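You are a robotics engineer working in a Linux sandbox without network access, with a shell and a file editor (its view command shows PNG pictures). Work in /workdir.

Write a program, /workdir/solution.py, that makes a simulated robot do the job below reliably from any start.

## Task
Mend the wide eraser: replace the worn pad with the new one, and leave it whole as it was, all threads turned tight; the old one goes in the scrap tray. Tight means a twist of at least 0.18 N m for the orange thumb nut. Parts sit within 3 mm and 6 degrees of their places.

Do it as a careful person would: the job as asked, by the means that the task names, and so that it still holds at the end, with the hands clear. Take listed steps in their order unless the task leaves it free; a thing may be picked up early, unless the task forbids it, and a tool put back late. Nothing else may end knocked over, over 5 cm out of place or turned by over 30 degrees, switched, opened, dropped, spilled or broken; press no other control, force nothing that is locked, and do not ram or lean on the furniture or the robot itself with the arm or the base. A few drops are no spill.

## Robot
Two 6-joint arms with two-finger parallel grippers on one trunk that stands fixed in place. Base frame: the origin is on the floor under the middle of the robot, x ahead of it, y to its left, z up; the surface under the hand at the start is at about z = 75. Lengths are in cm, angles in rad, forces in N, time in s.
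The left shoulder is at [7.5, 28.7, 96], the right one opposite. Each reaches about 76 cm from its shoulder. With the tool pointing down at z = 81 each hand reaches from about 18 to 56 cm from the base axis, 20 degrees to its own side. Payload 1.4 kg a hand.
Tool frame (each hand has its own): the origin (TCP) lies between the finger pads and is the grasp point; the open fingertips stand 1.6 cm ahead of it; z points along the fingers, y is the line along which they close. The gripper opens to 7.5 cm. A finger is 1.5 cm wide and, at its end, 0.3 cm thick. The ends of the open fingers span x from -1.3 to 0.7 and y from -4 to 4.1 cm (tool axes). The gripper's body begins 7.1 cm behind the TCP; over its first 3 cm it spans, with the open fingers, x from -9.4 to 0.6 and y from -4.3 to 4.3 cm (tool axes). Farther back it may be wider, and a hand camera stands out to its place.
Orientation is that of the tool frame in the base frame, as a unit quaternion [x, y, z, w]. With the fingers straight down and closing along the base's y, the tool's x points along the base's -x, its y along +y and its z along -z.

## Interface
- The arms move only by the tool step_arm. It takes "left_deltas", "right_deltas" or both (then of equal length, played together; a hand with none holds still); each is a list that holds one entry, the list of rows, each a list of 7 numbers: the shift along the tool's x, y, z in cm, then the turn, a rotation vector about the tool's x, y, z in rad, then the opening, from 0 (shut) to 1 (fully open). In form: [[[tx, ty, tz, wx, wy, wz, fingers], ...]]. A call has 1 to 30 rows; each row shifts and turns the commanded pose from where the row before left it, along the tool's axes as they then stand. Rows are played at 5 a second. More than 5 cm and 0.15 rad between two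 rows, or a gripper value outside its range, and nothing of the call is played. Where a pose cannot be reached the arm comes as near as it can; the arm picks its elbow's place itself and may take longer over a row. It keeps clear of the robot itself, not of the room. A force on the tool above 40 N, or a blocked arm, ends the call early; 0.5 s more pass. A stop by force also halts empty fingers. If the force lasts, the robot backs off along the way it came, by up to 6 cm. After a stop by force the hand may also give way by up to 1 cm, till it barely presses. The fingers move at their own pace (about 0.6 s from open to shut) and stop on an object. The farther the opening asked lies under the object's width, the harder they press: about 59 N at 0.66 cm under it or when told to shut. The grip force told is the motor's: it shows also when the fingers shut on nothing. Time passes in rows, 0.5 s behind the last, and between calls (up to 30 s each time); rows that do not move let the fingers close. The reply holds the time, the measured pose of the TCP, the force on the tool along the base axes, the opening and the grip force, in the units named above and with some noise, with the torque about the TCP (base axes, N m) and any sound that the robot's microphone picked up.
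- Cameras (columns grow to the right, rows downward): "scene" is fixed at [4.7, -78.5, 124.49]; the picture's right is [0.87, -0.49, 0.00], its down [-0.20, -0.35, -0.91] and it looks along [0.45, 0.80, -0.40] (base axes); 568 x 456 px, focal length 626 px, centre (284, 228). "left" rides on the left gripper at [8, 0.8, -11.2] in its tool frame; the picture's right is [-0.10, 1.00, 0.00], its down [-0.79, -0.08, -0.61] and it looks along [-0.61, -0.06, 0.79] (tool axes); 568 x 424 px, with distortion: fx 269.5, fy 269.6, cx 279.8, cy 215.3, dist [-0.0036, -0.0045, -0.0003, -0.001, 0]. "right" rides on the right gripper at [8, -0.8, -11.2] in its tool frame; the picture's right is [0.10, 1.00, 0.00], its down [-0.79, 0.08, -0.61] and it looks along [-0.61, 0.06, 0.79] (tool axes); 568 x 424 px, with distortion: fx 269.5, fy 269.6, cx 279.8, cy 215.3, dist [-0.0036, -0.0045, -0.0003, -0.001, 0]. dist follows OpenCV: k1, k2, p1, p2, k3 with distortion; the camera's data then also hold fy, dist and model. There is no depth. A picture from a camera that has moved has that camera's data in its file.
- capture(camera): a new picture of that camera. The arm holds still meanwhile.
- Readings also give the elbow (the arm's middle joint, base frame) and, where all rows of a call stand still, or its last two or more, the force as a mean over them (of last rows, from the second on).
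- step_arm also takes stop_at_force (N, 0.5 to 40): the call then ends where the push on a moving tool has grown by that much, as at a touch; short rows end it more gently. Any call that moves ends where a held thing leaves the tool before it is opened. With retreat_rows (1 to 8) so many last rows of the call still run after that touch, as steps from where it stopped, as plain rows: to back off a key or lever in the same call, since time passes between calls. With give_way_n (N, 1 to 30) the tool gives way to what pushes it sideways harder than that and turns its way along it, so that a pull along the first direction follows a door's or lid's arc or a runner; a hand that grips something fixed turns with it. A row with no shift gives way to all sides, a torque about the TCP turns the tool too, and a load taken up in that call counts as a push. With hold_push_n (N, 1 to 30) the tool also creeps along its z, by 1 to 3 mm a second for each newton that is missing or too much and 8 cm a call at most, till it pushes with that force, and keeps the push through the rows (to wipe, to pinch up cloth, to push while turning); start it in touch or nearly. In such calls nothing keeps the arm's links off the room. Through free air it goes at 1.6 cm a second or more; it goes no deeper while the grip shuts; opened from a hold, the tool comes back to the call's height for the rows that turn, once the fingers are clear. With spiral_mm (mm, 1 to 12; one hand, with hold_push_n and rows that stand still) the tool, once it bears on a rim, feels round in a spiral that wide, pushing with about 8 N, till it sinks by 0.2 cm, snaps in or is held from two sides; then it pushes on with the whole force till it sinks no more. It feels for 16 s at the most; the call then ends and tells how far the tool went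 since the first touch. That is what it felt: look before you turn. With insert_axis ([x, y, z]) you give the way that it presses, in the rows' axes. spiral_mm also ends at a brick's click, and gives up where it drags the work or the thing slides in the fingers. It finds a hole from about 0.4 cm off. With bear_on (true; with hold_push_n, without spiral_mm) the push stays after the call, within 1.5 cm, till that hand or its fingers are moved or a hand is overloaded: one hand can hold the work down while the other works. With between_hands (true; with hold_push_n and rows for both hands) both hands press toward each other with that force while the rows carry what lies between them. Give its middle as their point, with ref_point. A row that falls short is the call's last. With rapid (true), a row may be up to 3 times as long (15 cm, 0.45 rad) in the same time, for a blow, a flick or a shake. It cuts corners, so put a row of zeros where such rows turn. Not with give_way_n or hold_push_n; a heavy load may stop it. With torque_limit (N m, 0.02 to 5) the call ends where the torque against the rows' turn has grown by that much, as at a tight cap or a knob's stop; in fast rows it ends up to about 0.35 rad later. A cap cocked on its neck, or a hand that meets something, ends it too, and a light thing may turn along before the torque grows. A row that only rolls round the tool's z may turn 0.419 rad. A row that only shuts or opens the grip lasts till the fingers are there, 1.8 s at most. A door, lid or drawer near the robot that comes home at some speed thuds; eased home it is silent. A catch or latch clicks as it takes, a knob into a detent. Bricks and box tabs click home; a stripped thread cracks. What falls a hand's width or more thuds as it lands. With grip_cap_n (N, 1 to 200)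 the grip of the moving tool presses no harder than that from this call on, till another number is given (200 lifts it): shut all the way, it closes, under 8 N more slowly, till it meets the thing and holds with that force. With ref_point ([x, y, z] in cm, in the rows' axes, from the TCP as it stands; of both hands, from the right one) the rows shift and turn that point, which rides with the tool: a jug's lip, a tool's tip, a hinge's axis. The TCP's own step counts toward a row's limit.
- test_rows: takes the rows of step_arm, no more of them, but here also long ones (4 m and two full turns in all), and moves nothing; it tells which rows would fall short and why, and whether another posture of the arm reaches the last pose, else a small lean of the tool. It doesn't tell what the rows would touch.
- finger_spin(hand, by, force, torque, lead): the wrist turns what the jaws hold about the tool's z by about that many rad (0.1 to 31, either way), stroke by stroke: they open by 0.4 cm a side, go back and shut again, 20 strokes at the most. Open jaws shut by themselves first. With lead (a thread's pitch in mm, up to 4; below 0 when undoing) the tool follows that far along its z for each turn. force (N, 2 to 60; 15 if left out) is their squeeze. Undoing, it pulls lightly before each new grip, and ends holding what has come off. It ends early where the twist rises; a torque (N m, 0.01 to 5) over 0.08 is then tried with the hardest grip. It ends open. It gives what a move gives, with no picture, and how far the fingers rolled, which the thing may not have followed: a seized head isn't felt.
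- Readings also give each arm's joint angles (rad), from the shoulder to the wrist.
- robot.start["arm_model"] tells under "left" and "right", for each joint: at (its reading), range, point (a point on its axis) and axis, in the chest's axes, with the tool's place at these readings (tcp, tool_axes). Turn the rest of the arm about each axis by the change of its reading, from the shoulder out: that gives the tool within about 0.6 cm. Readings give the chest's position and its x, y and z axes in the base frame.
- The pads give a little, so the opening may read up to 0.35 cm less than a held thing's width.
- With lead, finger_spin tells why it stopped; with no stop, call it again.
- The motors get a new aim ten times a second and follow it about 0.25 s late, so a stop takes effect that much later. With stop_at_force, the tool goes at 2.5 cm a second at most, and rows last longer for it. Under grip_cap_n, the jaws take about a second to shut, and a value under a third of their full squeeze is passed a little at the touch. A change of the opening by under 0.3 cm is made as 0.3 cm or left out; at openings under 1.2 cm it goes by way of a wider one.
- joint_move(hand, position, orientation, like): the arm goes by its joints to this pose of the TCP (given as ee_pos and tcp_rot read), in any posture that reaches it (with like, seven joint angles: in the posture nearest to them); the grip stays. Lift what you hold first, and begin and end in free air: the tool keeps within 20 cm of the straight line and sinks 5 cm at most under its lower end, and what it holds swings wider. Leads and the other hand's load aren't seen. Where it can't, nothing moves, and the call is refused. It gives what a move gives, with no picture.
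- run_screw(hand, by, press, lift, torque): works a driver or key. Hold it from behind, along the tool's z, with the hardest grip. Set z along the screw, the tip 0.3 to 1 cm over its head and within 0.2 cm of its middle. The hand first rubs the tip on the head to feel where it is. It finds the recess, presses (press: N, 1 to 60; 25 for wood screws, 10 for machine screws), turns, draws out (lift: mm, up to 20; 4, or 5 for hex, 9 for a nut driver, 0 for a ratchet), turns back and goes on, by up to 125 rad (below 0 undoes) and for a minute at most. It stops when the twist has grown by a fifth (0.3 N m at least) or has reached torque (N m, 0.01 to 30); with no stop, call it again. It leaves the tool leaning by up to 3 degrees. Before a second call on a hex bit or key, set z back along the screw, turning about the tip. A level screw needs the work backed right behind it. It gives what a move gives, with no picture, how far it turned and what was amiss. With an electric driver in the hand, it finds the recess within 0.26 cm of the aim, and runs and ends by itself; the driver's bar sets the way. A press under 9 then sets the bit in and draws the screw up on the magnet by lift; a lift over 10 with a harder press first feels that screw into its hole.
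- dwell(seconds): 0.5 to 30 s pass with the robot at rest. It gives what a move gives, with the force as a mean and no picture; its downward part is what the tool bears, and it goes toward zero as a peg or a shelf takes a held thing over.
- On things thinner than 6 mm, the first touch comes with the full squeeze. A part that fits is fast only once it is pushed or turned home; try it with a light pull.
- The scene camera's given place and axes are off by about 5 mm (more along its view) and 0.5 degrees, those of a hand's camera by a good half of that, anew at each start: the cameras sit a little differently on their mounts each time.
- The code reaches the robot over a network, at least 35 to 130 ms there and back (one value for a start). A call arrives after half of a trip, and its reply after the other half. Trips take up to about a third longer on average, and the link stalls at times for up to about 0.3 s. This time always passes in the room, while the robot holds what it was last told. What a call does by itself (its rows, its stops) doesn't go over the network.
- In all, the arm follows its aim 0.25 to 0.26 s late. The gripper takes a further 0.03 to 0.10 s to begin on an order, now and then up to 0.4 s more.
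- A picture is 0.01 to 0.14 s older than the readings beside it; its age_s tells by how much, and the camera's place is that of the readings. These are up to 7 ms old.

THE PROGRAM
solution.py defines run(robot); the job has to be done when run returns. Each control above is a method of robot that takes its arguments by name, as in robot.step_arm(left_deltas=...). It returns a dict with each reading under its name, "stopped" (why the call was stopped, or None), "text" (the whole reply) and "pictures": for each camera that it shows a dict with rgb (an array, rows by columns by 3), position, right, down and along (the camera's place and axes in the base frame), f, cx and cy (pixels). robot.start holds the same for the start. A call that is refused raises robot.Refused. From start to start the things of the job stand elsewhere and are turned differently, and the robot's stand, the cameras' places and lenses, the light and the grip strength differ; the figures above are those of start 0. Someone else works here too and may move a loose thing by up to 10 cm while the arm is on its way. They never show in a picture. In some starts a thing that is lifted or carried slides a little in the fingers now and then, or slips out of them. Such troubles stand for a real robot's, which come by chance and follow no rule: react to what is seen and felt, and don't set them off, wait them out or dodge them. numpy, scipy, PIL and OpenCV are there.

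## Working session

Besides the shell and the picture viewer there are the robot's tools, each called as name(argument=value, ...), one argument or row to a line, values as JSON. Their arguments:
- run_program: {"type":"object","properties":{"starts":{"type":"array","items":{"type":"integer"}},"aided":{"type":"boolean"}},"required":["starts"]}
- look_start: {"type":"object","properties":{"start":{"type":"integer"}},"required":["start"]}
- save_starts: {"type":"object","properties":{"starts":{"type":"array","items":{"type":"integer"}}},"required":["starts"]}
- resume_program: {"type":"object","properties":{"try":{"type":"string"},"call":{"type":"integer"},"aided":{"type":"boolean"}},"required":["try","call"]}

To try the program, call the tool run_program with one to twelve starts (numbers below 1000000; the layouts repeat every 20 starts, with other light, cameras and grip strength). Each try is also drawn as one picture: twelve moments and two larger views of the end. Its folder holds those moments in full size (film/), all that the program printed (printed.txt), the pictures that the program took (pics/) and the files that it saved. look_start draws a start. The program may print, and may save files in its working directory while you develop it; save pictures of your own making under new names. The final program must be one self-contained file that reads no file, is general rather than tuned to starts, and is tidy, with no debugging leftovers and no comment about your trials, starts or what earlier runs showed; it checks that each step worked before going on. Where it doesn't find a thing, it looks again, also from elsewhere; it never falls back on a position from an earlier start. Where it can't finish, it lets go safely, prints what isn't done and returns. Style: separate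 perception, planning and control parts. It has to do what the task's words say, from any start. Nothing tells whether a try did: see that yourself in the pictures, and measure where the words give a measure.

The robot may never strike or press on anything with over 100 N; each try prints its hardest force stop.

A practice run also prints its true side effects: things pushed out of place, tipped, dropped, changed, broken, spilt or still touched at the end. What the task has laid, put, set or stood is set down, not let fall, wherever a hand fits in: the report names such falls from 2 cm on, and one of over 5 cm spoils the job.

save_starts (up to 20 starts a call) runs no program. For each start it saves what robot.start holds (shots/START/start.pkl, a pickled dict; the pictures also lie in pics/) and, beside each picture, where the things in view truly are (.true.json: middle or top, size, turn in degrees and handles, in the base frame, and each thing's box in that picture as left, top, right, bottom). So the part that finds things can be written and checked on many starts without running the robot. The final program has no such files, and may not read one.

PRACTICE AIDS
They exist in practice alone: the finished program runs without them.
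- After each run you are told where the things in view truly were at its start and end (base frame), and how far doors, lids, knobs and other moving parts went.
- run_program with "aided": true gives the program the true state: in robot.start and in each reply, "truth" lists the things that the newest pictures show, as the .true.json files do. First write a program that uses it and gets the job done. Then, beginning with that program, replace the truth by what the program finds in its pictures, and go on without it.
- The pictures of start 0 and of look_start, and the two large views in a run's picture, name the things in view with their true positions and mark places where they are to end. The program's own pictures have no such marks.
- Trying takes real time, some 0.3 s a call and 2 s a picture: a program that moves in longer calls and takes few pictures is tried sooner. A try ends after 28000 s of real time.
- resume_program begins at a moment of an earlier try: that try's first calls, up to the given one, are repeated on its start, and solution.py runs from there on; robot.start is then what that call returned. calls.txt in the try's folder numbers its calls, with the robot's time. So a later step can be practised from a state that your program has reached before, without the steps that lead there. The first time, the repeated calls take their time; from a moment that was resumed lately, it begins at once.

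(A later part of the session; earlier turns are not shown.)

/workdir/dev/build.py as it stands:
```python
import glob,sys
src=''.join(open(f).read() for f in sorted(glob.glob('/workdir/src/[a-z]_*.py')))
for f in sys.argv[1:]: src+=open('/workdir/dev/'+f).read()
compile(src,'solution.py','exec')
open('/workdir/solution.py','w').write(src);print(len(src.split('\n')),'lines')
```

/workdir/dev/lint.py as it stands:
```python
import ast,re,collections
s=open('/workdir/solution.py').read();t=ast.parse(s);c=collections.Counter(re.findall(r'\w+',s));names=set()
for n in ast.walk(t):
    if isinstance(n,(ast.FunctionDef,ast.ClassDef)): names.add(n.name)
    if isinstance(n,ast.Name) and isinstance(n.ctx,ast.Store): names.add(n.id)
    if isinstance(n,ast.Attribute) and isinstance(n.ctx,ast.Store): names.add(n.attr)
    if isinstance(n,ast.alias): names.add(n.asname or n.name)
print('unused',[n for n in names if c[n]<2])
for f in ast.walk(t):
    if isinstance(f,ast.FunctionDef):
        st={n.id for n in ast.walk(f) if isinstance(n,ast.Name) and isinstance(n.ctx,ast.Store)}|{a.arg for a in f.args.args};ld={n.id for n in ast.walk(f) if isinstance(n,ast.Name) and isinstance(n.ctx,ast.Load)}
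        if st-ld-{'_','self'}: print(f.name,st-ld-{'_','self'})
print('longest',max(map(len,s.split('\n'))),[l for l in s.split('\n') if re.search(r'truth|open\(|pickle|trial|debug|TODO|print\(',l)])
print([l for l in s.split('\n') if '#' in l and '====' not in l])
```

```bash
cd /workdir; cat src/h_control.py src/i_skills.py
```

```text
# ======================================================================================
# Control: one arm
# ======================================================================================


class Setback(Exception):
    """A step did not work out; it may be tried anew."""


class Stuck(Setback):
    """A part did not come off."""


class Arm:
    """Moves one hand to poses that it is truly to have.

    A slight shake of the joints frees them from their friction, so that they end where they are sent."""

    SHAKE = np.array([0.6, 1.0, -0.8, 0.8, 0.8, 0.8]) / 1000
    SETTLING = (9, -9, 7, -5, 0)
    TOUCH = 4.5

    def __init__(self, planner, side):
        self.planner, self.world, self.link, self.side = planner, planner.world, planner.world.link, side
        self.aim, self.jaws = self.link.reading(side), FULL_OPENING
        self.fell_short = False

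    @property
    def tool(self):
        return self.world.tool(self.side)

    @property
    def opening(self):
        return self.link.read(self.side, "opening")

    def joints(self, tool):
        return self.planner.joints(self.side, tool)

    def is_at(self, tool, aside, upright=None):
        miss = place_of(self.tool @ PINCH) - place_of(tool @ PINCH)
        return norm(miss[:2]) < aside and abs(miss[2]) < (upright or aside)

    def rows(self, steps, stretch):
        """Rows for steps, which are joint angles (None to stay) with an opening, and the pose they end at."""
        rows, last = [], self.aim
        for joints, jaws in steps:
            end = last if joints is None else tool_at(self.side, joints)
            twist = to_twist(inv(last) @ end)
            count = int(max(norm(twist[:3]) / 4.9, norm(twist[3:]) / 0.145) / stretch) + 1
            poses = [between(last, end, k / count) for k in range(count + 1)]
            rows += [[*to_twist(inv(a) @ b).round(6).tolist(), jaws / FULL_OPENING] for a, b in zip(poses, poses[1:])]
            last = end
        return rows, last

    def reaches(self, angles):
        """For each of some sets of joint angles, whether the robot finds nothing of itself in the way."""
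        lead = np.linspace(joints_for(self.side, self.aim)[0], angles[0], 5)[1:-1]
        rows, _ = self.rows([(joints, self.jaws) for joints in [*lead, *angles]], 100)
        short = re.search(r"fall short: row ([\d, ]+)", self.link.ask("test_rows", **{f"{self.side}_deltas": [rows]}))
        numbers = re.findall(r"\d+", short[1]) if short else []
        return np.array([str(len(lead) + k + 1) not in numbers for k in range(len(angles))])

    def can_take(self, tool):
        return self.reaches([self.joints(raised(tool, height)) for height in (2.0, -0.7)]).all()

    def play(self, steps, **options):
        rows, self.aim = self.rows(steps, 3 if options.get("rapid") else 1)
        self.fell_short = False
        for first in range(0, len(rows), 30):
            reply = self.link.call("step_arm", **{f"{self.side}_deltas": [rows[first:first + 30]]}, **options)
            self.fell_short = "out of reach" in reply["text"]
            if reply["stopped"] or self.fell_short:
                self.aim = self.link.reading(self.side)
                break
        self.jaws = steps[-1][1]
        self.check_hold()
        if reply["stopped"]:
            raise Setback(f"the {self.side} hand was stopped: {reply['stopped']}")

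    def check_hold(self):
        thing, gone = self.world.held_by(self.side), "left the tool" in (self.link.reply["stopped"] or "")
        if thing and (gone or self.opening < 0.7 * thing.kind.width_in(inv(thing.placed)) - 0.3):
            self.world.lose(thing)
            raise Setback(f"the {thing.kind.name} slipped out of the fingers")

    def follow(self, path, shakes, jaws=None):
        """Go along poses with a shake for each; shakes that are left over are done at the last pose."""
        angles = [self.joints(tool) for tool in path]
        angles += angles[-1:] * (len(shakes) - len(path))
        openings = [self.jaws if jaws is None or k < len(path) // 2 else jaws for k in range(len(angles))]
        self.play([(joints + shake * self.SHAKE, opening) for joints, shake, opening in zip(angles, shakes, openings)])

    def recentre(self):
        """In free air, what is left between command and reading is mostly an error of the command."""
        reading = self.link.reading(self.side)
        self.aim = between(self.aim, reading, 0.5 if norm(place_of(self.aim) - place_of(reading)) < 0.35 else 0.8)

    def travel(self, end, jaws=None):
        """Go through free air, over all that stands in the way."""
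        if self.jaws < self.opening - 0.1 and not self.world.held_by(self.side):
            self.set_jaws(min(self.opening + 1.8, FULL_OPENING))
        for _ in range(2):
            path = self.planner.route(self.side, end, max(self.opening, jaws or 0)) or [end]
            self.follow(path, [0] * len(path) + list(self.SETTLING), jaws)
            self.recentre()
            if not self.fell_short or self.is_at(end, 1.0):
                return
        raise Setback(f"the {self.side} hand cannot reach where it should")

    def settle(self, end, aside, upright):
        """Go straight to a pose nearby, in free air, and do so again while the hand ends too far off."""
        for _ in range(4):
            path = self.planner.glide(self.side, self.tool, end, 0.8)[1:]
            self.follow(path, [5 * (-1) ** k for k in range(len(path) - 1, 0, -1)] + list(self.SETTLING))
            if self.link.read(self.side, "wrist_force")[2] > self.TOUCH:
                if self.is_at(end, 0.6, 0.5):
                    return
                raise Setback(f"the {self.side} hand has met something")
            self.recentre()
            if self.is_at(end, aside, upright):
                return

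    def creep(self, end, step=0.4):
        """Go straight and slowly toward a pose that may lie a little beyond what the hand meets."""
        path = self.planner.glide(self.side, self.tool, end, step)[1:]
        self.follow(path, [6 * (-1) ** k for k in range(len(path), 0, -1)] + [5, -3, 0])

    def rise(self, height):
        path = self.planner.glide(self.side, self.tool, raised(self.tool, height), 1.2)[1:]
        self.follow(path, [0] * len(path))

    def set_jaws(self, opening, squeeze=200.0):
        self.play([(None, opening)], grip_cap_n=squeeze)

    def rest(self):
        if not self.is_at(self.planner.rest_pose(self.side), 5.0):
            self.travel(self.planner.rest_pose(self.side), FULL_OPENING)


# ======================================================================================
# Control: looking for things, taking them up and putting them down
# ======================================================================================

HOVER = 4.5
PECKS = np.array([(0, 0), (0, 0), (1, 0), (-1, 0), (0, 1), (0, -1), (2, 0), (-2, 0), (1, 1), (-1, -1), (1, -1), (-1, 1)])


class Handler:
    """Handles the things with both hands, and looks before and after each step."""

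    def __init__(self, world):
        self.world, self.planner = world, Planner(world)
        self.arms = {side: Arm(self.planner, side) for side in SIDES}

    def use(self, side):
        """One arm, once the other is out of its way."""
        for other in self.arms.values():
            if other.side != side:
                other.rest()
        return self.arms[side]

    def viewings(self, point, distance, count, sides=SIDES):
        """Take pictures of a point from up to count different sides, and pause after each."""
        used = []
        for side, tool in self.planner.viewpoints(point, distance, sides):
            if len(used) < count and all(abs(wrap(heading_of(tool) - heading)) > 0.7 for heading in used):
                arm = self.use(side)
                if arm.can_take(tool):
                    used.append(heading_of(tool))
                    arm.travel(tool, FULL_OPENING)
                    self.world.look(side)
                    yield

    def find(self, thing):
        """With empty hands, look for a thing (with BODY, the eraser) where it last was, and then all over the board."""
        world = self.world
        for other in world.things:
            self.set_down(other)
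        last = thing.placed if thing is not BODY else world.eraser if world.eraser_known else None
        sides = [world.missed_by] if thing is BODY and world.missed_by else SIDES
        spots = [] if last is None else [(np.array([*last[:2, 3], BOARD_Z]), 24.0, 2, sides)]
        spots += [(apply(world.board, (along, 0, 0))[0], 32.0, 2) for along in (-12, 12, -28, 28, 0)]
        for spot in spots:
            if any(world.eraser_in_view if thing is BODY else world.follow(thing) for _ in self.viewings(*spot)):
                return
        raise Setback(f"the {(thing if thing is BODY else thing.kind).name} is nowhere to be seen")

    def sight(self, arm, thing):
        """Look at a thing that should be in view."""
        self.world.look(arm.side)
        if thing is BODY or thing.holder == "eraser":
            if self.world.missed_by:
                raise Setback("the eraser is not where it was")
        elif self.world.follow(thing) is False:
            self.world.lose(thing)
            raise Setback(f"the {thing.kind.name} is not where it was")

    def hover(self, arm, thing, tool_for, jaws=None):
        """Bring the hand to a pose that is tied to a thing, and look whether that is still where it was."""
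        planned = tool_for()
        arm.travel(planned, jaws)
        self.sight(arm, thing)
        self.expect(planned, tool_for())

    def align(self, arm, thing, tool_for, within, tries):
        """Correct the hand till it is, as seen, within so much to the side and in height."""
        for _ in range(tries):
            planned = tool_for()
            if arm.is_at(planned, *within):
                return
            arm.settle(planned, *within)
            self.sight(arm, thing)
            self.expect(planned, tool_for())

    @staticmethod
    def expect(planned, needed):
        change = to_twist(inv(planned) @ needed)
        if norm(change[:3]) > 2.5 or norm(change[3:]) > 0.2:
            raise Setback("a thing lies elsewhere than was planned for")

    def choose(self, thing, moves):
        """The first of moves that the robot can take, or None."""
        for move in moves[:12]:
            arm = self.use(move.side)
            if arm.can_take(self.world.pose_of(thing) @ move.grip) and arm.can_take(move.goal @ move.grip):
                return move
        return None

    def choose_stopover(self, thing, goals):
        """A way to a place from which a thing can go on to goals; if its middle is out of reach, it is pinched shy of that."""
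        if thing.fallen_over:
            return self.choose(thing, self.planner.rightings(thing))
        places = self.planner.relay_goals(thing, goals)
        return next(filter(None, (self.choose(thing, self.planner.moves(thing, places, shy)) for shy in (0.0, 0.45, 0.85))), None)

    def pick(self, thing, move):
        arm, world, kind, built_in = self.use(move.side), self.world, thing.kind, thing.holder == "eraser"

        def grip(height=0.1 * built_in + 0.2 * thing.perched):
            return raised(world.pose_of(thing) @ move.grip, height)

        opening = self.planner.opening(thing, move.grip)
        self.hover(arm, thing, lambda: grip(HOVER), opening)
        if thing.lies_flat and world.notice_strays(thing, thing.placed):
            raise Setback(f"something has come to lie beside the {kind.name}")
        self.align(arm, thing, lambda: grip(HOVER), (0.5, 1.0), 2)
        self.align(arm, thing, grip, (0.14, 0.09), 3)
        arm.set_jaws(0.0, kind.squeeze)
        if not -0.45 < arm.opening - kind.width_in(move.grip) < 0.06:
            arm.set_jaws(opening)
            raise Setback(f"the fingers did not get the {kind.name}")
        placed, low = thing.placed, arm.tool
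        lift = 1.8 if thing.lies_flat else max(BOARD_Z + self.entry(thing) - world.pose_of(thing)[2, 3], 1.0) + 1.3
        world.grasped(thing, move.side, move.grip)
        world.estimate.loosen_eraser(0.1, 0.008)
        world.look(move.side)
        earlier = inv(world.camera()) @ world.eraser
        world.estimate.loosen_eraser(0.1, 0.008)
        arm.creep(raised(arm.tool, lift))
        if not built_in:
            world.look(move.side)
        elif world.look_after_lift(move.side, earlier):
            arm.creep(raised(low, -0.2))
            self.let_go(arm, thing, "eraser", placed)
            world.estimate.loosen_eraser(1.0, 0.1)
            raise Stuck(f"the eraser came up with the {kind.name}")
        arm.recentre()

    def let_go(self, arm, thing, holder, placed, doubt=None):
        opening = self.planner.opening(thing, inv(thing.placed))
        thing.put(holder, placed, doubt)
        arm.set_jaws(opening)
        arm.rise(HOVER)

    def put(self, thing, move, base=None):
        """Set the held thing down on the board, or in base."""
        arm = self.arms[move.side]
        within_base = move.goal if base is None else inv(base.placed) @ move.goal

        def tool(height):
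            return raised((within_base if base is None else base.placed @ within_base) @ inv(thing.placed), height)

        if base is None:
            arm.travel(tool(3.4))
            self.world.look(move.side)
            if self.world.notice_strays(thing, move.goal) or not self.planner.is_free(thing, move):
                raise Setback(f"the place for the {thing.kind.name} is no longer free")
        else:
            self.hover(arm, base, lambda: tool(HOVER))
        arm.creep(tool(-0.4 if base is None else -0.7), 0.5)
        landed = self.world.pose_of(thing)
        self.let_go(arm, thing, "board", flat(*landed[:2, 3], self.world.floor_under(thing, landed), yaw_of(landed)), ON_BOARD)
        self.world.look(move.side)
        if self.world.follow(thing) is False:
            self.world.lose(thing)

    def set_down(self, thing):
        """Be rid of a held thing: at a free place, or else on whatever lies under it."""
        if thing.holder not in SIDES:
            return
        arm, move = self.arms[thing.holder], self.choose(thing, self.planner.moves(thing, self.planner.parking_goals(thing)))
        if move:
            return self.put(thing, move)
        arm.creep(raised(arm.tool, -self.planner.terrain(0.0).headroom(self.world.pose_of(thing), underside(thing.kind))))
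        self.let_go(arm, thing, None, self.world.pose_of(thing))

    @staticmethod
    def entry(thing):
        """The height over the eraser's underside at which a part first meets what takes it."""
        return FRAME_SEAT if thing.kind in (NEW_PAD, WORN_PAD) else STUD_TOP

    def insert(self, thing, move):
        """Lower the held part into its seat.

        Where it lands on the rim, it is lifted and tried a little aside, with a lead against the way that it strayed."""
        arm, world, entry = self.arms[move.side], self.world, self.entry(thing)
        seat = NUT_FREE if thing.kind is NUT else thing.seat[2, 3]
        yaw = yaw_of(inv(world.eraser) @ move.goal)
        yaw, lead = yaw if thing.kind.round else np.pi * round(yaw / np.pi), np.zeros(3)

        def tool(height, aside=(0, 0)):
            aimed = world.eraser @ flat(thing.seat[0, 3], 0, height, yaw) @ inv(thing.placed)
            return pose(rot(Z * heading_of(aimed)) @ [*aside, 0]) @ aimed

        def height():
            return (inv(world.eraser) @ world.pose_of(thing))[2, 3]

        self.hover(arm, BODY, lambda: tool(STUD_TOP + 1.5))
        self.align(arm, BODY, lambda: tool(STUD_TOP + 0.65), (0.08, 0.25), 3)
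        for aside in PECKS * (0.11 if entry < STUD_TOP else 0.17):
            self.align(arm, BODY, lambda: pose(lead) @ tool(entry + 0.55, aside), (0.06, 0.25), 3)
            for depth in sorted({max(entry - 1.1, seat - 0.45), seat - 0.45}, reverse=True):
                if height() > depth + 0.5:
                    arm.creep(pose(lead) @ tool(depth, aside), 0.35)
                if height() > depth + 0.68:
                    break
            world.estimate.loosen_eraser(0.1, 0.008)
            self.sight(arm, BODY)
            if height() < seat + 0.22:
                return self.let_go(arm, thing, "eraser", shift(thing.seat[0, 3], 0, seat))
            strayed = place_of(world.pose_of(thing)) - place_of(tool(height(), aside) @ thing.placed)
            lead = np.clip(lead - 0.45 * strayed, -0.2, 0.2)
            arm.creep(raised(arm.tool, entry + 0.8 - height()))
            world.estimate.loosen_eraser(0.1, 0.008)
            self.sight(arm, BODY)
        self.set_down(thing)
        raise Setback(f"the {thing.kind.name} did not go into its seat")

    def offsets(self, thing):
        """How a part lies against its place: in the newest picture, and then from other sides."""
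        yield self.world.offset_from_seat(thing)
        for _ in self.viewings(place_of(self.world.pose_of(thing)), 19.0, 3):
            yield self.world.offset_from_seat(thing)

    def sits(self, thing):
        """Whether a part is seen in its place on the eraser; if it lies askew, that is noted."""
        askew = None
        for off in self.offsets(thing):
            if is_slight(off, 0.42):
                return True
            askew = askew if off is None else off
        if askew is None:
            self.world.lose(thing)
        else:
            thing.put("board", self.world.pose_of(thing) @ askew, PERCHED)
        return False


def is_slight(off, height):
    return off is not None and norm(off[:2, 3]) < 0.3 and abs(off[2, 3]) < height and tilt_of(off) < 0.1
```

```bash
cd /workdir; cat src/j_nuts.py src/k_job.py
```

```text
# ======================================================================================
# Control: turning the nuts
# ======================================================================================

TWIST_SEATED, TWIST_ENOUGH, TWIST_LASTING, TWIST_AIM, TWIST_MOST = 0.09, 0.21, 0.23, 0.27, 0.36
NUT_JAWS, NUT_PINCH = 4.4, 2.2


class Spanner:
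    """Turns one nut with one hand, stroke by stroke.

    Wherever the nut resists, the hand bears down on it so that the eraser does not turn along."""

    def __init__(self, handler, nut):
        self.handler, self.world, self.nut = handler, handler.world, nut
        self.sweep = self.arm = None
        self.choose_sweep(SIDES)
        for share in (0.85, 0.5, 0.15):
            heading = self.sweep.low + share * (self.sweep.high - self.sweep.low)
            handler.hover(self.arm, nut, lambda: self.tool(heading, HOVER), NUT_JAWS)
        self.choose_sweep([self.arm.side])
        self.home = place_of(self.world.eraser @ nut.seat)

    def choose_sweep(self, sides):
        for self.sweep in self.handler.planner.sweeps(self.nut):
            if self.sweep.side in sides:
                self.arm = self.handler.use(self.sweep.side)
                headings = np.linspace(self.sweep.low - 0.1, self.sweep.high + 0.1, 24)
                clear = [self.arm.reaches([self.joints(heading, press) for heading in headings]) for press in (0, 1.15 * PRESS)]
                run = headings[longest_run(clear[0] & clear[1])]
                if len(run) and run[-1] - run[0] > 0.8:
                    self.sweep.low, self.sweep.high = run[0] + 0.1, run[-1] - 0.1
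                    return
        raise Setback("no hand can turn the nut")

    def tool(self, heading, height=0.0):
        return pose(place_of(self.world.pose_of(self.nut)) + Z * height) @ grip_on(NUT, heading, self.sweep.tilt)

    def joints(self, heading, press=0.0, aside=(0, 0, 0)):
        return pressing(self.arm.side, self.arm.joints(pose(aside) @ self.tool(heading)), press)

    def arc(self, start, end, step):
        return np.linspace(start, end, int(np.ceil(abs(end - start) / step)) + 1)[1:]

    def come_down(self, heading):
        self.handler.hover(self.arm, self.nut, lambda: self.tool(heading, 2.5), NUT_JAWS)
        self.handler.align(self.arm, self.nut, lambda: self.tool(heading), (0.14, 0.12), 3)

    def note_turn(self, by):
        height = np.clip(self.nut.placed[2, 3] + THREAD_PITCH * by / (2 * np.pi), NUT_SEAT, NUT_FREE)
        self.nut.placed = shift(self.nut.seat[0, 3], 0, height)

    def swing_back(self, start, end):
        """Open, roll the hand from one heading to another, and see where the eraser is now."""
        back = [self.joints(heading) for heading in self.arc(start, end, 0.38)] or [self.joints(end)]
        back += [back[-1] + shake * Arm.SHAKE for shake in Arm.SETTLING]
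        self.arm.play([(None, NUT_JAWS), *((joints, NUT_JAWS) for joints in back)], rapid=True)
        self.arm.recentre()
        self.world.estimate.loosen_eraser(0.2, 0.02)
        self.handler.sight(self.arm, self.nut)
        self.handler.align(self.arm, self.nut, lambda: self.tool(end), (0.25, 0.2), 2)

    def spin(self, by):
        """Turn the loose nut in quick strokes, which also draw the eraser back if it has wandered.

        The hand begins at the sweep's near end. A stroke that goes amiss counts only if it tightens."""
        start, far = (self.sweep.low, self.sweep.high) if by > 0 else (self.sweep.high, self.sweep.low)
        count = int(np.ceil(by / (far - start)))
        for _ in range(count):
            end, press = start + by / count, 0.0 if by > 0 else 3.0
            back = 0.6 * (self.home - place_of(self.world.eraser @ self.nut.seat))
            back *= min(1.0, 1.1 / max(norm(back), 1e-6))
            stroke = [self.joints(heading, press, back * (heading - start) / (end - start)) for heading in self.arc(start, end, 0.38)]
            self.note_turn(min(end - start, 0))
            self.arm.play([(joints, NUT_PINCH) for joints in [None, *stroke, stroke[-1]]], rapid=True)
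            if self.arm.fell_short or abs(self.arm.opening - NUT_WIDTH) > 0.45:
                self.arm.set_jaws(NUT_JAWS)
                raise Setback("a stroke at the nut went amiss")
            self.note_turn(max(end - start, 0))
            self.swing_back(end, start)

    def bear_down(self, heading, press):
        self.arm.set_jaws(0.0)
        if abs(self.arm.opening - NUT_WIDTH) > 0.45:
            self.arm.set_jaws(NUT_JAWS)
            raise Setback("the fingers did not get the nut")
        self.arm.play([(self.joints(heading, share * press), 0.0) for share in (0.3, 0.6, 0.85, 1.0)])

    def turn_pressed(self, start, end, press):
        """Returns the torque that is then read about the nut's axis."""
        self.arm.play([(self.joints(heading, press), 0.0) for heading in self.arc(start, end, 0.11)])
        side, link = self.arm.side, self.world.link
        if self.arm.fell_short:
            self.arm.aim = tool_at(side, pressing(side, joints_for(side, link.reading(side))[0], press))
            self.ease(press)
            self.arm.set_jaws(NUT_JAWS)
            raise Setback("a stroke at the nut went amiss")
        self.note_turn(end - start)
        lever = place_of(grip_on(NUT, end, self.sweep.tilt)) / 100
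        return (link.read(side, "torque") + np.cross(lever, link.read(side, "wrist_force")))[2]

    def ease(self, press):
        """Take twist and weight off the nut; returns the heading at which the hand then stands."""
        joints = joints_for(self.arm.side, self.world.link.reading(self.arm.side))[0]
        self.arm.play([(pressing(self.arm.side, joints, share * press), 0.0) for share in (1.0, 0.6, 0.3, 0.0, -0.1)])
        middle = (self.sweep.low + self.sweep.high) / 2
        return middle + wrap(heading_of(self.arm.tool) - middle)

    def turns_to(self, height):
        return abs(height - self.nut.placed[2, 3]) / THREAD_PITCH

    def undo(self):
        low, high = self.sweep.low, self.sweep.high
        self.come_down(low)
        while self.turns_to(NUT_SEAT) < 0.12:
            self.bear_down(low, 0.8 * PRESS)
            self.turn_pressed(low, min(low + 1.0, high), 0.8 * PRESS)
            self.swing_back(self.ease(0.8 * PRESS), low)
        self.spin(2 * np.pi * (self.turns_to(NUT_FREE) + 0.3))
        self.arm.rise(2.5)

    def do_up(self):
        """Run the nut down and tighten it; returns the twist that it has taken."""
        self.come_down(self.sweep.high)
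        if self.turns_to(NUT_SEAT) > 1.2:
            self.spin(-2 * np.pi * (self.turns_to(NUT_SEAT) - 1.0))
        drag = None
        for _ in range(int(6 * np.pi / (self.sweep.high - self.sweep.low)) + 1):
            self.bear_down(self.sweep.high, PRESS)
            twist, felt = self.tighten(drag)
            heading = self.ease(PRESS)
            if twist:
                break
            drag = drag or felt
            self.swing_back(heading, self.sweep.high)
        self.arm.set_jaws(NUT_JAWS)
        self.arm.rise(HOVER)
        self.world.estimate.loosen_eraser(0.5, 0.05)
        return twist

    def turns_along(self):
        turned = self.world.glimpse_turn(self.arm.side, self.tool(heading_of(self.arm.tool)))
        return turned is not None and turned < -0.08

    def tighten(self, drag):
        """One stroke in short steps, till the twist has risen enough or the eraser turns along.

        The joints' friction shows in the torque; drag gives it for each heading, as an earlier
        stroke felt it. Returns the twist, 0 if the nut is not tight yet, and what this stroke felt."""
        headings, torques, twists, seated = [self.sweep.high], [], [0.0], 0
        while headings[-1] > self.sweep.low + 0.02:
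            headings.append(max(headings[-1] - (0.07 if twists[-1] > TWIST_SEATED else 0.2), self.sweep.low))
            torques.append(self.turn_pressed(*headings[-2:], PRESS))
            twists.append(torques[-1] - (drag(headings[-1]) if drag else np.clip(np.median(torques), 0, 0.1)))
            twist, lasting = np.mean(twists[-2:]), np.mean(twists[-4:])
            seated = seated + 1 if twist > TWIST_SEATED else 0
            if twist > TWIST_MOST or drag and (twist > TWIST_AIM or lasting > TWIST_LASTING) or seated and self.turns_along():
                return max(np.convolve(twists[-seated - 1:], [0.5, 0.5])), None
        evened = [max(np.median(torques[max(k - 2, 0):k + 3]), 0.0) for k in range(len(torques))]
        return 0.0, lambda heading: np.interp(heading, headings[:0:-1], evened[::-1])


# ======================================================================================
# The job
# ======================================================================================

ATTEMPTS = 9


class Job:
    """Takes the eraser apart, changes the pad and builds it up again."""

    def __init__(self, robot):
        self.world = World(Link(robot))
        self.handler = Handler(self.world)
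        self.planner = self.handler.planner

    def steps(self):
        world = self.world
        nuts, washers = (list(zip(("first", "second"), things)) for things in (world.nuts, world.washers))
        steps = [("find the eraser, the new pad and the tray", self.survey)]
        steps += [(f"take off the {end} nut", self.unscrew, nut) for end, nut in nuts]
        steps += [(f"take off the {end} washer", self.park, washer) for end, washer in washers[::-1]]
        steps += [("take off the frame", self.park, world.frame), ("put the worn pad in the scrap tray", self.scrap),
                  ("seat the new pad", self.seat, world.new_pad), ("check the outer pads", self.check_outer_pads),
                  ("put on the frame", self.seat, world.frame)]
        steps += [(f"put on the {end} washer", self.seat, washer) for end, washer in washers]
        for end, nut in nuts[::-1]:
            steps += [(f"put on the {end} nut", self.seat, nut), (f"tighten the {end} nut", self.tighten, nut)]
        return steps + [("check the mended eraser", self.inspect)]

    def run(self):
        steps = self.steps()
        while steps and self.persist(*steps[0]):
            steps.pop(0)
        self.leave()
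        print("Not done: " + "; ".join(step[0] for step in steps) if steps else "The eraser is mended.")

    def persist(self, name, step, *arguments):
        """Try a step several times; a refused call or a fit that breaks down is a setback like any other."""
        for _ in range(ATTEMPTS):
            try:
                step(*arguments)
                return True
            except (Setback, self.world.link.robot.Refused, ValueError) as setback:
                print(f"While trying to {name}: {setback}.")
                self.planner.mishaps += [(side, self.world.tool(side)) for side in SIDES]
        return False

    def find_lost(self):
        """Look for what is not where it was; with a full hand, only for what cannot wait.

        What turns out not to have moved merely shows faintly in this light."""
        world, before = self.world, self.world.eraser
        if world.missed_by:
            self.handler.find(BODY)
            world.faintest *= 0.75 if spacing(world.eraser, before) < 0.5 else 1
        for thing in world.things:
            if thing.holder is None and (thing is world.tray or not any(map(world.held_by, SIDES))):
                before = thing.placed
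                self.handler.find(thing)
                thing.faintest *= 0.8 if norm(place_of(thing.placed) - place_of(before)) < 0.5 else 1

    def survey(self):
        world = self.world
        for camera in (*SIDES, "scene"):
            world.look(camera)
            world.map_board()
            for thing in (world.tray, world.new_pad):
                if world.eraser_known and thing.holder is None:
                    world.follow(thing)
        if not world.eraser_known:
            self.handler.find(BODY)
        for thing in (world.new_pad, world.tray):
            thing.doubt = JUST_FOUND
            self.handler.find(thing)
            world.map_board()

    def unscrew(self, nut):
        self.find_lost()
        if nut.holder == "eraser" and nut.placed[2, 3] < NUT_FREE:
            Spanner(self.handler, nut).undo()
        try:
            self.park(nut)
        except Stuck:
            nut.placed = shift(nut.seat[0, 3], 0, NUT_FREE - 0.2 * THREAD_PITCH)
            raise

    def take_up(self, thing, goals_for):
        """Get a thing into a hand that can bring it to one of its goals, by way of the board if need be."""
        for _ in range(5):
            self.find_lost()
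            goals = goals_for(thing)
            move = None if thing.fallen_over else self.handler.choose(thing, self.planner.moves(thing, goals))
            stopover = None if move else self.handler.choose_stopover(thing, goals)
            if not move and not stopover:
                break
            if thing.holder not in SIDES:
                self.handler.pick(thing, move or stopover)
            if move:
                return move
            self.handler.put(thing, stopover)
        self.handler.set_down(thing)
        if thing.holder == "board":
            self.world.lose(thing)
        raise Setback(f"no hand can bring the {thing.kind.name} to its place")

    def park(self, thing):
        self.find_lost()
        if not thing.lies_flat:
            self.planner.reserve_for(self.world.frame)
            self.handler.put(thing, self.take_up(thing, self.planner.parking_goals))

    def scrap(self):
        world, pad = self.world, self.world.worn_pad
        self.find_lost()
        if not world.in_tray(pad):
            self.handler.put(pad, self.take_up(pad, lambda _: self.planner.tray_goals()), world.tray)
        if not world.in_tray(pad):
            raise Setback("the worn pad is not seen in the tray")

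    def seat(self, thing):
        self.handler.insert(thing, self.take_up(thing, self.planner.seat_goals))
        self.world.look(self.world.eye)
        if not self.handler.sits(thing):
            raise Setback(f"the {thing.kind.name} does not sit right")

    def check_outer_pads(self):
        for pad in self.world.outer_pads:
            if pad.holder != "eraser" or not self.handler.sits(pad):
                self.seat(pad)

    def tighten(self, nut):
        self.find_lost()
        twist = Spanner(self.handler, nut).do_up()
        if twist < TWIST_ENOUGH:
            raise Setback(f"the nut has taken only {twist:.2f} N m")
        nut.seated()
        self.world.look(self.world.eye)
        if not any(is_slight(off, 0.3) for off in self.handler.offsets(nut)):
            raise Setback("the nut is not seen to have gone down")

    def inspect(self):
        world = self.world
        unseen = [*world.nuts, world.frame, world.new_pad, *world.outer_pads]
        for part in (world.new_pad, *world.nuts):
            for _ in self.handler.viewings(place_of(world.pose_of(part)), 19.0, 2):
                unseen = [thing for thing in unseen if not is_slight(world.offset_from_seat(thing), 0.3)]
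                if not unseen:
                    return
        raise Setback(f"the {unseen[0].kind.name} is not seen in its place")

    def leave(self):
        """Set down what a hand still holds, and take both hands away."""
        for side, arm in self.handler.arms.items():
            thing = self.world.held_by(side)
            if thing:
                self.persist(f"set down the {thing.kind.name}", self.handler.set_down, thing)
            self.persist(f"take the {side} hand away", arm.rest)


def run(robot):
    Job(robot).run()
```

```bash
cd /workdir/dev && ./py build.py; ./py lint.py; md5sum ../solution.py; cd ..; grep -n "def hand_points" -A32 src/*.py | cut -d- -f3- | head -80; grep -n "def gripper_solids" -A25 src/*.py | cut -d- -f3-
```

```text
2379 lines
unused []
outline {'eye'}
longest 150 ['def footprint(kind, yaw):', '    shapes = [footprint(kind, yaw) for yaw in yaws]', '        print("Not done: " + "; ".join(step[0] for step in steps) if steps else "The eraser is mended.")', '                print(f"While trying to {name}: {setback}.")']
['# Geometry: poses are 4 x 4 matrices, lengths are in cm and angles in rad', '# Perception: solids, their outlines and what they hide', '# Perception: the things of the job, each with its origin in the middle of its underside', '# Perception: pictures and their colours', "# Perception: fitting a shape's outline to a picture", '# Perception: searching a picture for a thing', '# Perception: where the hands truly are', '# Perception: what is known of the room', '# Planning: room for the hands', '# Planning: which hand does what, and along which way', '# Control: one arm', '# Control: looking for things, taking them up and putting them down', '# Control: turning the nuts', '# The job']
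668f47c5cee94c2669ff8f8925d70a23  ../solution.py
src/g_plan.py:46:def hand_points(opening):
    """Points on the underside of the fingers, the gripper's body and the camera, in the tool's frame."""
    points = []
    for back in (*np.arange(0, 5.7, 0.4), 7.0):
        wing, thick = -0.5 - 0.9 * back, 0.3 + 0.3 * back
        rim = [(wing, y) for y in np.linspace(0, thick, 2 + int(thick / 0.6))] + [(x, y) for x in (wing / 2, 0.7) for y in (0, thick)]
        points += [(x, side * (opening / 2 + y), 1.57 - back) for x, y in rim for side in (1, -1)]
    points += itertools.product(np.linspace(-9.4, 0.8, 7), np.linspace(-4.5, 4.5, 6), [-6.9])
    points += itertools.product((5.5, 8.0, 10.5), (-2.8, 0.0, 2.8), (-9.6, -13.0))
    return np.array(points)


def underside(kind):
    """Points on the lower edges of a thing."""
    length, width = np.array(kind.size[:2]) / 2
    if kind.round:
        return length * Cylinder.fan(10)
    corners = np.array([(length, width, 0), (-length, width, 0), (-length, -width, 0), (length, -width, 0)])
    return np.vstack([corners, *(along_line(a, b, 0.9)[0] for a, b in zip(corners, np.roll(corners, 1, axis=0)))])


def body_clearance(tools):
    """How far the hand, taken as a few balls, stays from the robot's plinth and the feet of its arms."""
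    balls = np.vstack([HAND_BALLS, HAND_BALLS * [1, -1, 1, 1]])
    x, y, z = np.moveaxis(apply(tools, balls[:, :3]), -1, 0)
    plinth = np.stack([x - PLINTH_CORNER[0], np.abs(y) - PLINTH_CORNER[1], z - PLINTH_CORNER[2]])
    foot = np.stack([np.hypot(x - arm_base("left")[0], np.abs(y) - arm_base("left")[1]) - FOOT_RADIUS, z - FOOT_TOP])
    gaps = [norm(np.maximum(past, 0), axis=0) + np.minimum(past.max(axis=0), 0) for past in (plinth, foot)]
    return (np.minimum(*gaps) - balls[:, 3]).min(axis=-1)


def is_blinded(tools):
    """Whether the plinth hides from a hand's camera what lies at its fingertips."""
src/b_tparts.py:125:def gripper_solids(opening):
    """What a gripper hides, with a little to spare, in the tool's frame."""
    tip = [(0.75, -0.05, 1.7), (0.75, 0.38, 1.7), (-0.6, -0.05, 1.7), (-0.6, 0.38, 1.7), (-1.7, -0.05, 0.35),
           (0.75, -0.05, -1.0), (0.75, 0.8, -1.0), (-2.6, -0.05, -1.0)]
    wing = [(0.75, -0.05, -0.9), (0.75, 0.8, -0.9), (-2.5, -0.05, -0.9), (0.9, 2.5, -5.2), (1.0, 2.5, -6.4),
            (1.0, -0.05, -6.4), (-6.2, -0.05, -6.4)]
    fingers = [hull((np.array(corners) + Y * opening / 2) * [1, side, 1]) for corners in (tip, wing) for side in (1, -1)]
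    return [*fingers, Box("unknown", 10.6, 9.0, -24.0, -5.7, x=-4.3)]
```

```bash
cd /workdir; sed -n 1,90p src/g_plan.py; grep -n "met something" -B14 runs/034_start136/printed.txt | cut -c1-220 | head -90
```

```text
# ======================================================================================
# Planning: room for the hands
# ======================================================================================

DOWN = np.diag([-1.0, 1.0, -1.0])
TILTS = (0.0, 0.17, 0.33, 0.48, 0.62, -0.17, -0.33)
JOINT_STIFFNESS = np.array([80.0, 80.0, 80.0, 10.0, 10.0, 10.0])
PRESS = 20.0
PLAY, LEAST_PLAY = 2.1, 1.1
FINGERTIPS = np.array([(0.64, 0.0, 1.57), (-0.45, 0.0, 1.57)])
HAND_BALLS = np.array([(-0.5, 2.2, -0.7, 2.7), (8.4, 0.0, -13.0, 2.6), (-8.1, 3.3, -6.8, 3.0),
                       (-0.3, 3.6, -5.7, 2.7), (-3.3, 2.3, -5.2, 3.8)])
PLINTH_CORNER, FOOT_RADIUS, FOOT_TOP = (14.9, 42.4, 85.8), 4.9, 101.4


def facing(heading, tilt=0.0):
    """The tool's axes with the fingers down and the camera behind them, then tilted to point along heading."""
    return rot(Z * heading) @ rot(-Y * tilt) @ DOWN


def heading_of(tool):
    return np.arctan2(-tool[0, 1], tool[1, 1])


def bearing_of(side, point):
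    way = point - arm_base(side)
    return np.arctan2(way[1], way[0])


def grip_on(kind, heading, tilt):
    """The tool's pose in the frame of a thing that it grips."""
    axes = facing(heading, tilt)
    pinch = axes @ [0.1 + 0.5 * tilt, 0.0, 1.2]
    return pose((-pinch[0], -pinch[1], kind.tip_height - (FINGERTIPS @ axes[2]).min()), axes)


def grips_at(kind, hold, tilt, shy=0.0):
    """The grips at one of a thing's holds, or shy of it by so much."""
    headings = np.arange(0, 2 * np.pi - 0.01, kind.symmetry) + hold.crosswise * np.pi / 2
    return np.array([flat(hold.x, hold.y, 0, heading) @ shift(shy) @ grip_on(kind, 0, tilt) for heading in headings])


@functools.lru_cache(maxsize=None)
def hand_points(opening):
    """Points on the underside of the fingers, the gripper's body and the camera, in the tool's frame."""
    points = []
    for back in (*np.arange(0, 5.7, 0.4), 7.0):
        wing, thick = -0.5 - 0.9 * back, 0.3 + 0.3 * back
        rim = [(wing, y) for y in np.linspace(0, thick, 2 + int(thick / 0.6))] + [(x, y) for x in (wing / 2, 0.7) for y in (0, thick)]
        points += [(x, side * (opening / 2 + y), 1.57 - back) for x, y in rim for side in (1, -1)]
    points += itertools.product(np.linspace(-9.4, 0.8, 7), np.linspace(-4.5, 4.5, 6), [-6.9])
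    points += itertools.product((5.5, 8.0, 10.5), (-2.8, 0.0, 2.8), (-9.6, -13.0))
    return np.array(points)


def underside(kind):
    """Points on the lower edges of a thing."""
    length, width = np.array(kind.size[:2]) / 2
    if kind.round:
        return length * Cylinder.fan(10)
    corners = np.array([(length, width, 0), (-length, width, 0), (-length, -width, 0), (length, -width, 0)])
    return np.vstack([corners, *(along_line(a, b, 0.9)[0] for a, b in zip(corners, np.roll(corners, 1, axis=0)))])


def body_clearance(tools):
    """How far the hand, taken as a few balls, stays from the robot's plinth and the feet of its arms."""
    balls = np.vstack([HAND_BALLS, HAND_BALLS * [1, -1, 1, 1]])
    x, y, z = np.moveaxis(apply(tools, balls[:, :3]), -1, 0)
    plinth = np.stack([x - PLINTH_CORNER[0], np.abs(y) - PLINTH_CORNER[1], z - PLINTH_CORNER[2]])
    foot = np.stack([np.hypot(x - arm_base("left")[0], np.abs(y) - arm_base("left")[1]) - FOOT_RADIUS, z - FOOT_TOP])
    gaps = [norm(np.maximum(past, 0), axis=0) + np.minimum(past.max(axis=0), 0) for past in (plinth, foot)]
    return (np.minimum(*gaps) - balls[:, 3]).min(axis=-1)


def is_blinded(tools):
    """Whether the plinth hides from a hand's camera what lies at its fingertips."""
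    tip, camera = np.moveaxis(apply(tools, [(1.5, 0.0, 1.8), (8.0, 0.0, -11.2)]), -2, 0)
    share = np.clip((PLINTH_TOP - tip[..., 2]) / (camera[..., 2] - tip[..., 2]), 0, 1)
    return tip[..., 0] + share * (camera[..., 0] - tip[..., 0]) < PLINTH_EDGE + 0.7


def joint_slack(joints):
    return np.minimum(joints - JOINT_RANGE[:, 0], JOINT_RANGE[:, 1] - joints).min(axis=-1)


def pressing(side, joints, force):
    """The joint angles to ask for, so that the soft arm at joints bears straight down with a force."""
    drops = [(tool_at(side, joints + step) @ PINCH - tool_at(side, joints) @ PINCH)[2, 3] for step in 1e-5 * np.eye(6)]
1:While trying to put on the first nut: the right hand has met something.
2:While trying to put on the first nut: the left hand has met something.
3:While trying to put on the first nut: the right hand has met something.
```

```bash
cd /workdir; ls runs/034_start136 | head -20; grep -n -i "met something" -B22 runs/034_start136/log.txt 2>/dev/null | cut -c1-200 | head -120
```

```text
calls.txt
film
film.png
log.txt
log0.pkl
log1.pkl
log2.pkl
pics
printed.txt
solution.py
499-     held left est [26.09 10.35] rel [ 4.67 -8.32 -0.02] yaw -0.5 tilt 0.1 true [26.0, 10.5] yaw 49.0 tilt 0 z 0.0 rel [ 4.78 -8.07]
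500-   #616 crept miss [-0.03  0.03 -0.17] F [-0.3, 0.3, -0.7]
501-  #617 t1058 look left True E 27.46 19.75 -37.9 true ([27.2, 19.8], -38.0) 0.58/140 cpu 0.3
502-     held left est [26.07 10.38] rel [ 4.66 -8.24  1.63] yaw -0.6 tilt 0.1 true [26.0, 10.5] yaw 49.0 tilt 0 z 1.7 rel [ 4.78 -8.07]
503- picked o 2.50 left est [26.07 10.38] rel [ 4.66 -8.24  1.63] yaw -0.6 tilt 0.1 true [26.0, 10.5] yaw 49.0 tilt 0 z 1.7 rel [ 4.78 -8.07]
504-  #620 t1067 look left True E 27.48 19.78 -38.1 true ([27.2, 19.8], -38.0) 0.60/456 cpu 0.3
505-     held left est [21.83 12.74] rel [-0.1  -9.03  4.43] yaw 89.4 tilt 78.3 true [22.3, 12.2] yaw 131.0 tilt 78 z 3.1 rel [ 0.82 -9.01]
506-   #621 crept miss [-0.13 -0.18  2.11] F [-1.5, 1.1, 8.4]
507-  #624 t1073 look left True E 27.48 19.75 -38.2 true ([27.2, 19.8], -38.0) 0.63/427 cpu 0.1
508-   follow nut True 0.50/90 0.32/100 0.94/93 | board est [21.66 12.28] rel [ 0.04 -9.48  1.29] yaw 84.8 tilt 90.1 true [22.1, 11.7] yaw -133.0 tilt 90 z -0.4 rel [ 0.97 -9.52]
509- put board est [21.66 12.28] rel [ 0.04 -9.48  1.29] yaw 84.8 tilt 90.1 true [22.1, 11.7] yaw -133.0 tilt 90 z -0.4 rel [ 0.97 -9.52]
510-TOPPLED True board est [21.66 12.28] rel [ 0.04 -9.48  1.29] yaw 84.8 tilt 90.1 true [22.1, 11.7] yaw -133.0 tilt 90 z -0.4 rel [ 0.97 -9.52]
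511-^^
512-  File "solution.py", line 2459, in mv
513-    def mv(m): return '%s tilt %.2f hd %.2f goal %s' % (m.side, np.arccos(-m.grip[2, 2]), heading_of(m.goal @ m.grip), place_of(m.goal))
514-                                                        ^^^^^^
515-AttributeError: 'NoneType' object has no attribute 'side'
516-
517-== #624 t1073 put on the first nut
518- pick nut right tilt 0.97 hd 1.34 goal [25.59 12.01 76.2 ]
519-  #629 t1083 look right True E 27.42 19.81 -38.1 true ([27.2, 19.8], -38.0) 0.65/494 cpu 0.2
520-   follow nut True 0.65/494 0.93/93 | board est [21.69 12.31] rel [ 0.11 -9.44  1.29] yaw 84.5 tilt 90.1 true [22.1, 11.7] yaw -133.0 tilt 90 z -0.4 rel [ 0.97 -9.52]
521:!! While trying to put on the first nut: the right hand has met something.
522- pick nut left tilt 0.97 hd -1.81 goal [27.75 10.58 76.2 ]
523-  #636 t1098 look left True E 27.43 19.80 -38.2 true ([27.2, 19.8], -38.0) 0.65/464 cpu 0.1
524-   follow nut True 0.65/464 0.93/73 | board est [21.63 12.3 ] rel [ 0.08 -9.48  1.3 ] yaw 86.0 tilt 90.1 true [22.1, 11.7] yaw -133.0 tilt 90 z -0.4 rel [ 0.97 -9.52]
525:!! While trying to put on the first nut: the left hand has met something.
526-  #640 test_rows: right hand would fall short: row 5 (row 5: the arm would meet the robot's body; short by 1.4 cm and 0.0 rad; no clear posture reaches the last pose from here; it does with the to
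527-  #641 test_rows: right hand would fall short: row 5 (row 5: the arm would meet the robot's body; short by 1.4 cm and 0.0 rad; no clear posture reaches the last pose from here; it does with the to
528-  #642 test_rows: right hand would fall short: row 5 (row 5: the arm would meet the robot's body; short by 1.4 cm and 0.0 rad; no clear posture reaches the last pose from here; it does with the to
529- pick nut right tilt 0.97 hd 1.36 goal [25.57 12.03 76.2 ]
530-  #646 t1112 look right True E 27.49 19.78 -38.2 true ([27.2, 19.8], -38.0) 0.66/501 cpu 0.1
531-   follow nut True 0.66/501 0.92/73 | board est [21.74 12.26] rel [ 0.13 -9.46  1.3 ] yaw 85.9 tilt 90.1 true [22.1, 11.7] yaw -133.0 tilt 90 z -0.4 rel [ 0.97 -9.52]
532:!! While trying to put on the first nut: the right hand has met something.
```

```bash
cd /workdir; sed -n 532,560p runs/034_start136/log.txt | cut -c1-230; sed -n 628,650p runs/034_start136/calls.txt | cut -c1-260; cat dev/tail.py | head -60
```

```text
!! While trying to put on the first nut: the right hand has met something.
 pick nut right tilt 0.97 hd 1.88 goal [25.66 -1.48 76.2 ]
  #653 t1127 look right True E 27.50 19.78 -38.2 true ([27.2, 19.8], -38.0) 0.64/306 cpu 0.1
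   follow nut True 0.64/306 0.90/79 | board est [21.65 12.37] rel [-0.02 -9.43  1.3 ] yaw 85.5 tilt 90.2 true [22.1, 11.7] yaw -133.0 tilt 90 z -0.4 rel [ 0.97 -9.52]
  #658 t1135 look right True E 27.50 19.77 -38.2 true ([27.2, 19.8], -38.0) 0.41/194 0.41/193 0.12/22 0.07/28 0.05/17 cpu 3.1
   follow nut True 0.07/148 0.10/57 0.85/65 | board est [21.67 12.45] rel [-0.06 -9.35  1.29] yaw 83.6 tilt 90.0 true [22.1, 11.7] yaw -133.0 tilt 90 z -0.4 rel [ 0.97 -9.52]
  #661 t1142 look right True E 27.49 19.77 -38.2 true ([27.2, 19.8], -38.0) 0.44/195 0.44/197 0.07/21 0.06/27 0.11/23 cpu 3.1
   follow nut True 0.04/154 0.09/69 0.87/70 | board est [21.68 12.45] rel [-0.04 -9.35  1.29] yaw 82.9 tilt 89.9 true [22.1, 11.7] yaw -133.0 tilt 90 z -0.4 rel [ 0.97 -9.52]
  #663 t1147 look right True E 27.53 19.76 -38.3 true ([27.2, 19.8], -38.0) 0.53/263 0.53/263 cpu 1.2
     held right est [21.64 12.39] rel [-0.05 -9.43  1.29] yaw 83.7 tilt 90.0 true [22.0, 11.7] yaw -134.0 tilt 90 z -0.4 rel [ 0.89 -9.58]
   #664 crept miss [ 0.02 -0.12  0.09] F [-0.5, 0.1, -1.1]
  #665 t1150 look right True E 27.58 19.73 -38.3 true ([27.2, 19.8], -38.0) 0.60/319 cpu 0.3
     held right est [21.64 12.28] rel [-0.05 -9.53  3.17] yaw 83.7 tilt 90.1 true [22.0, 11.6] yaw -134.0 tilt 90 z 1.5 rel [ 0.95 -9.66]
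 picked o 2.48 right est [21.64 12.28] rel [-0.05 -9.53  3.17] yaw 83.7 tilt 90.1 true [22.0, 11.6] yaw -134.0 tilt 90 z 1.5 rel [ 0.95 -9.66]
  #667 t1156 look right True E 27.54 19.80 -38.1 true ([27.2, 19.8], -38.0) 0.67/138 cpu 0.2
     held right est [25.66 -1.45] rel [ 11.64 -17.87   3.51] yaw 55.5 tilt 21.8 true [25.4, -1.6] yaw 131.0 tilt 22 z 2.8 rel [ 11.76 -17.97]
   #668 crept miss [0.09 0.17 0.48] F [0.5, 0.7, 1.5]
  #671 t1162 look right True E 27.54 19.81 -38.1 true ([27.2, 19.8], -38.0) 0.70/180 cpu 0.1
   follow nut True 0.70/180 0.94/75 | board est [25.63 -1.13] rel [ 11.41 -17.65   0.  ] yaw 55.6 tilt 0.0 true [25.3, -0.9] yaw 131.0 tilt 0 z 0.0 rel [ 11.25 -17.48]
 put board est [25.63 -1.13] rel [ 11.41 -17.65   0.  ] yaw 55.6 tilt 0.0 true [25.3, -0.9] yaw 131.0 tilt 0 z 0.0 rel [ 11.25 -17.48]
 pick nut left tilt 0.17 hd -0.67 goal [19.68 25.97 80.1 ]
  #676 t1174 look left True E 27.54 19.79 -38.1 true ([27.2, 19.8], -38.0) 0.42/35 cpu 0.3
   follow nut True 0.57/72 0.59/94 0.75/74 | board est [25.53 -0.99] rel [ 11.26 -17.58   0.  ] yaw 55.6 tilt 0.0 true [25.3, -0.9] yaw 131.0 tilt 0 z 0.0 rel [ 11.25 -17.48]
  #678 t1177 look left False E 27.53 19.79 -38.1 true ([27.2, 19.8], -38.0) 0.00/0 cpu 0.1
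   follow nut True 0.00/0 0.90/79 | board est [25.52 -1.  ] rel [ 11.26 -17.58   0.  ] yaw 55.6 tilt 0.0 true [25.3, -0.9] yaw 131.0 tilt 0 z 0.0 rel [ 11.25 -17.48]
  #680 t1180 look left False E 27.53 19.78 -38.2 true ([27.2, 19.8], -38.0) 0.00/0 cpu 0.1
     held left est [25.45 -1.  ] rel [ 11.21 -17.63   0.01] yaw 55.6 tilt 0.1 true [25.4, -0.9] yaw 131.0 tilt 0 z 0.0 rel [ 11.33 -17.42]
   #681 crept miss [-0.03  0.11 -0.45] F [0.6, -1.3, -0.2]
  #682 t1182 look left False E 27.53 19.78 -38.2 true ([27.2, 19.8], -38.0) 0.48/11 cpu 0.1
628 1083.2 s step_arm
629 1083.3 s capture
630 1086.3 s step_arm
631 1088.1 s step_arm
632 1093.5 s step_arm
633 1093.6 s test_rows
634 1093.7 s test_rows
635 1097.5 s step_arm
636 1097.6 s capture
637 1100.6 s step_arm
638 1102.4 s step_arm
639 1106.5 s step_arm
640 1106.6 s test_rows
641 1106.7 s test_rows
642 1106.8 s test_rows
643 1106.9 s test_rows
644 1107.0 s test_rows
645 1112.0 s step_arm
646 1112.2 s capture
647 1115.1 s step_arm
648 1117.0 s step_arm
649 1117.2 s test_rows
650 1117.3 s test_rows


# ---------------------------------------------------------------- development tail
import os, pickle, sys, time, traceback
np.set_printoptions(precision=2, suppress=True, linewidth=200)
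START = int(os.getcwd().split('start')[-1].split('_')[0]) if 'start' in os.getcwd() else -1
_LOG = None
def say(*a):
    print(*a, file=_LOG, flush=True)
class Proxy:
    def __init__(s, robot):
        global _LOG
        _LOG = open('log.txt', 'w')
        s._r = robot; s.start = robot.start; s.Refused = robot.Refused; s.f = open('log0.pkl', 'wb'); s.part = 0; s.n = -1; s.truth = robot.start.get('truth'); s.t = 0
        s.keep('start', {}, robot.start)
    def keep(s, name, k, r):
        s.n += 1
        if s.f.tell() > 30e6: s.part += 1; s.f = open('log%d.pkl' % s.part, 'wb')
        q = dict(r)
        if 'pictures' in q:
            q['pictures'] = {c: {**P, 'rgb': cv2.imencode('.png', P['rgb'], [cv2.IMWRITE_PNG_COMPRESSION, 1])[1]} for c, P in r['pictures'].items()}
        pickle.dump((name, k, q), s.f); s.f.flush()
    def note(s, name, data):
        pickle.dump((name, s.n, data), s.f); s.f.flush()
    def __getattr__(s, name):
        def f(**k):
            r = getattr(s._r, name)(**k)
            if r.get('truth'): s.truth = r['truth']
            s.t = r.get('t', s.t)
            s.keep(name, k, r)
            if name != 'capture':
                notes = [l for l in r['text'].split('\n') if not l.startswith(('t:', 'stops so', 'chest', 'left_', 'right_', 'left joints', 'right joints'))]
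                if notes and (name != 'test_rows' or 'short' in r['text']): say('  #%d %s:' % (s.n, name), ' | '.join(notes)[:400])
            return r
        return f
    def things(s, name): return [t for t in s.truth or () if t['name'] == name and 'centre' in t]
def snapshot(w):
    return dict(x=w.estimate.state.copy(), P=w.estimate.doubt.copy(), last=dict(w.estimate.last_seen), things=[(t.holder, t.placed, t.doubt) for t in w.things],
                board=w.board, known=w.eraser_known, tints=dict(w.tints), mounts=dict(w.mounts),
                reply={k: v for k, v in w.link.reply.items() if k not in ('pictures', 'truth', 'arm_model')})
_study = World.study
def study(w, camera, picture):
    r = w.link.robot
    r.note('before', snapshot(w)); t0 = time.process_time(); w._fits = []
    _study(w, camera, picture)
    r.note('after', snapshot(w))
    b = r.things('wide eraser body'); E = w.eraser
    say('  #%d t%.0f look %s %s E %.2f %.2f %.1f' % (r.n, r.t, camera, w.eraser_in_view, E[0, 3], E[1, 3], np.degrees(yaw_of(E))),
        'true', b and (b[0]['centre'][:2], b[0]['yaw']), ' '.join(w._fits[:5]), 'cpu %.1f' % (time.process_time() - t0))
World.study = study
_match = World.match
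def match(w, *a, **k):
    m = _match(w, *a, **k)
    getattr(w, '_fits', []).append('%.2f/%d' % (m.fit.score, m.fit.support))
    return m
World.match = match
```

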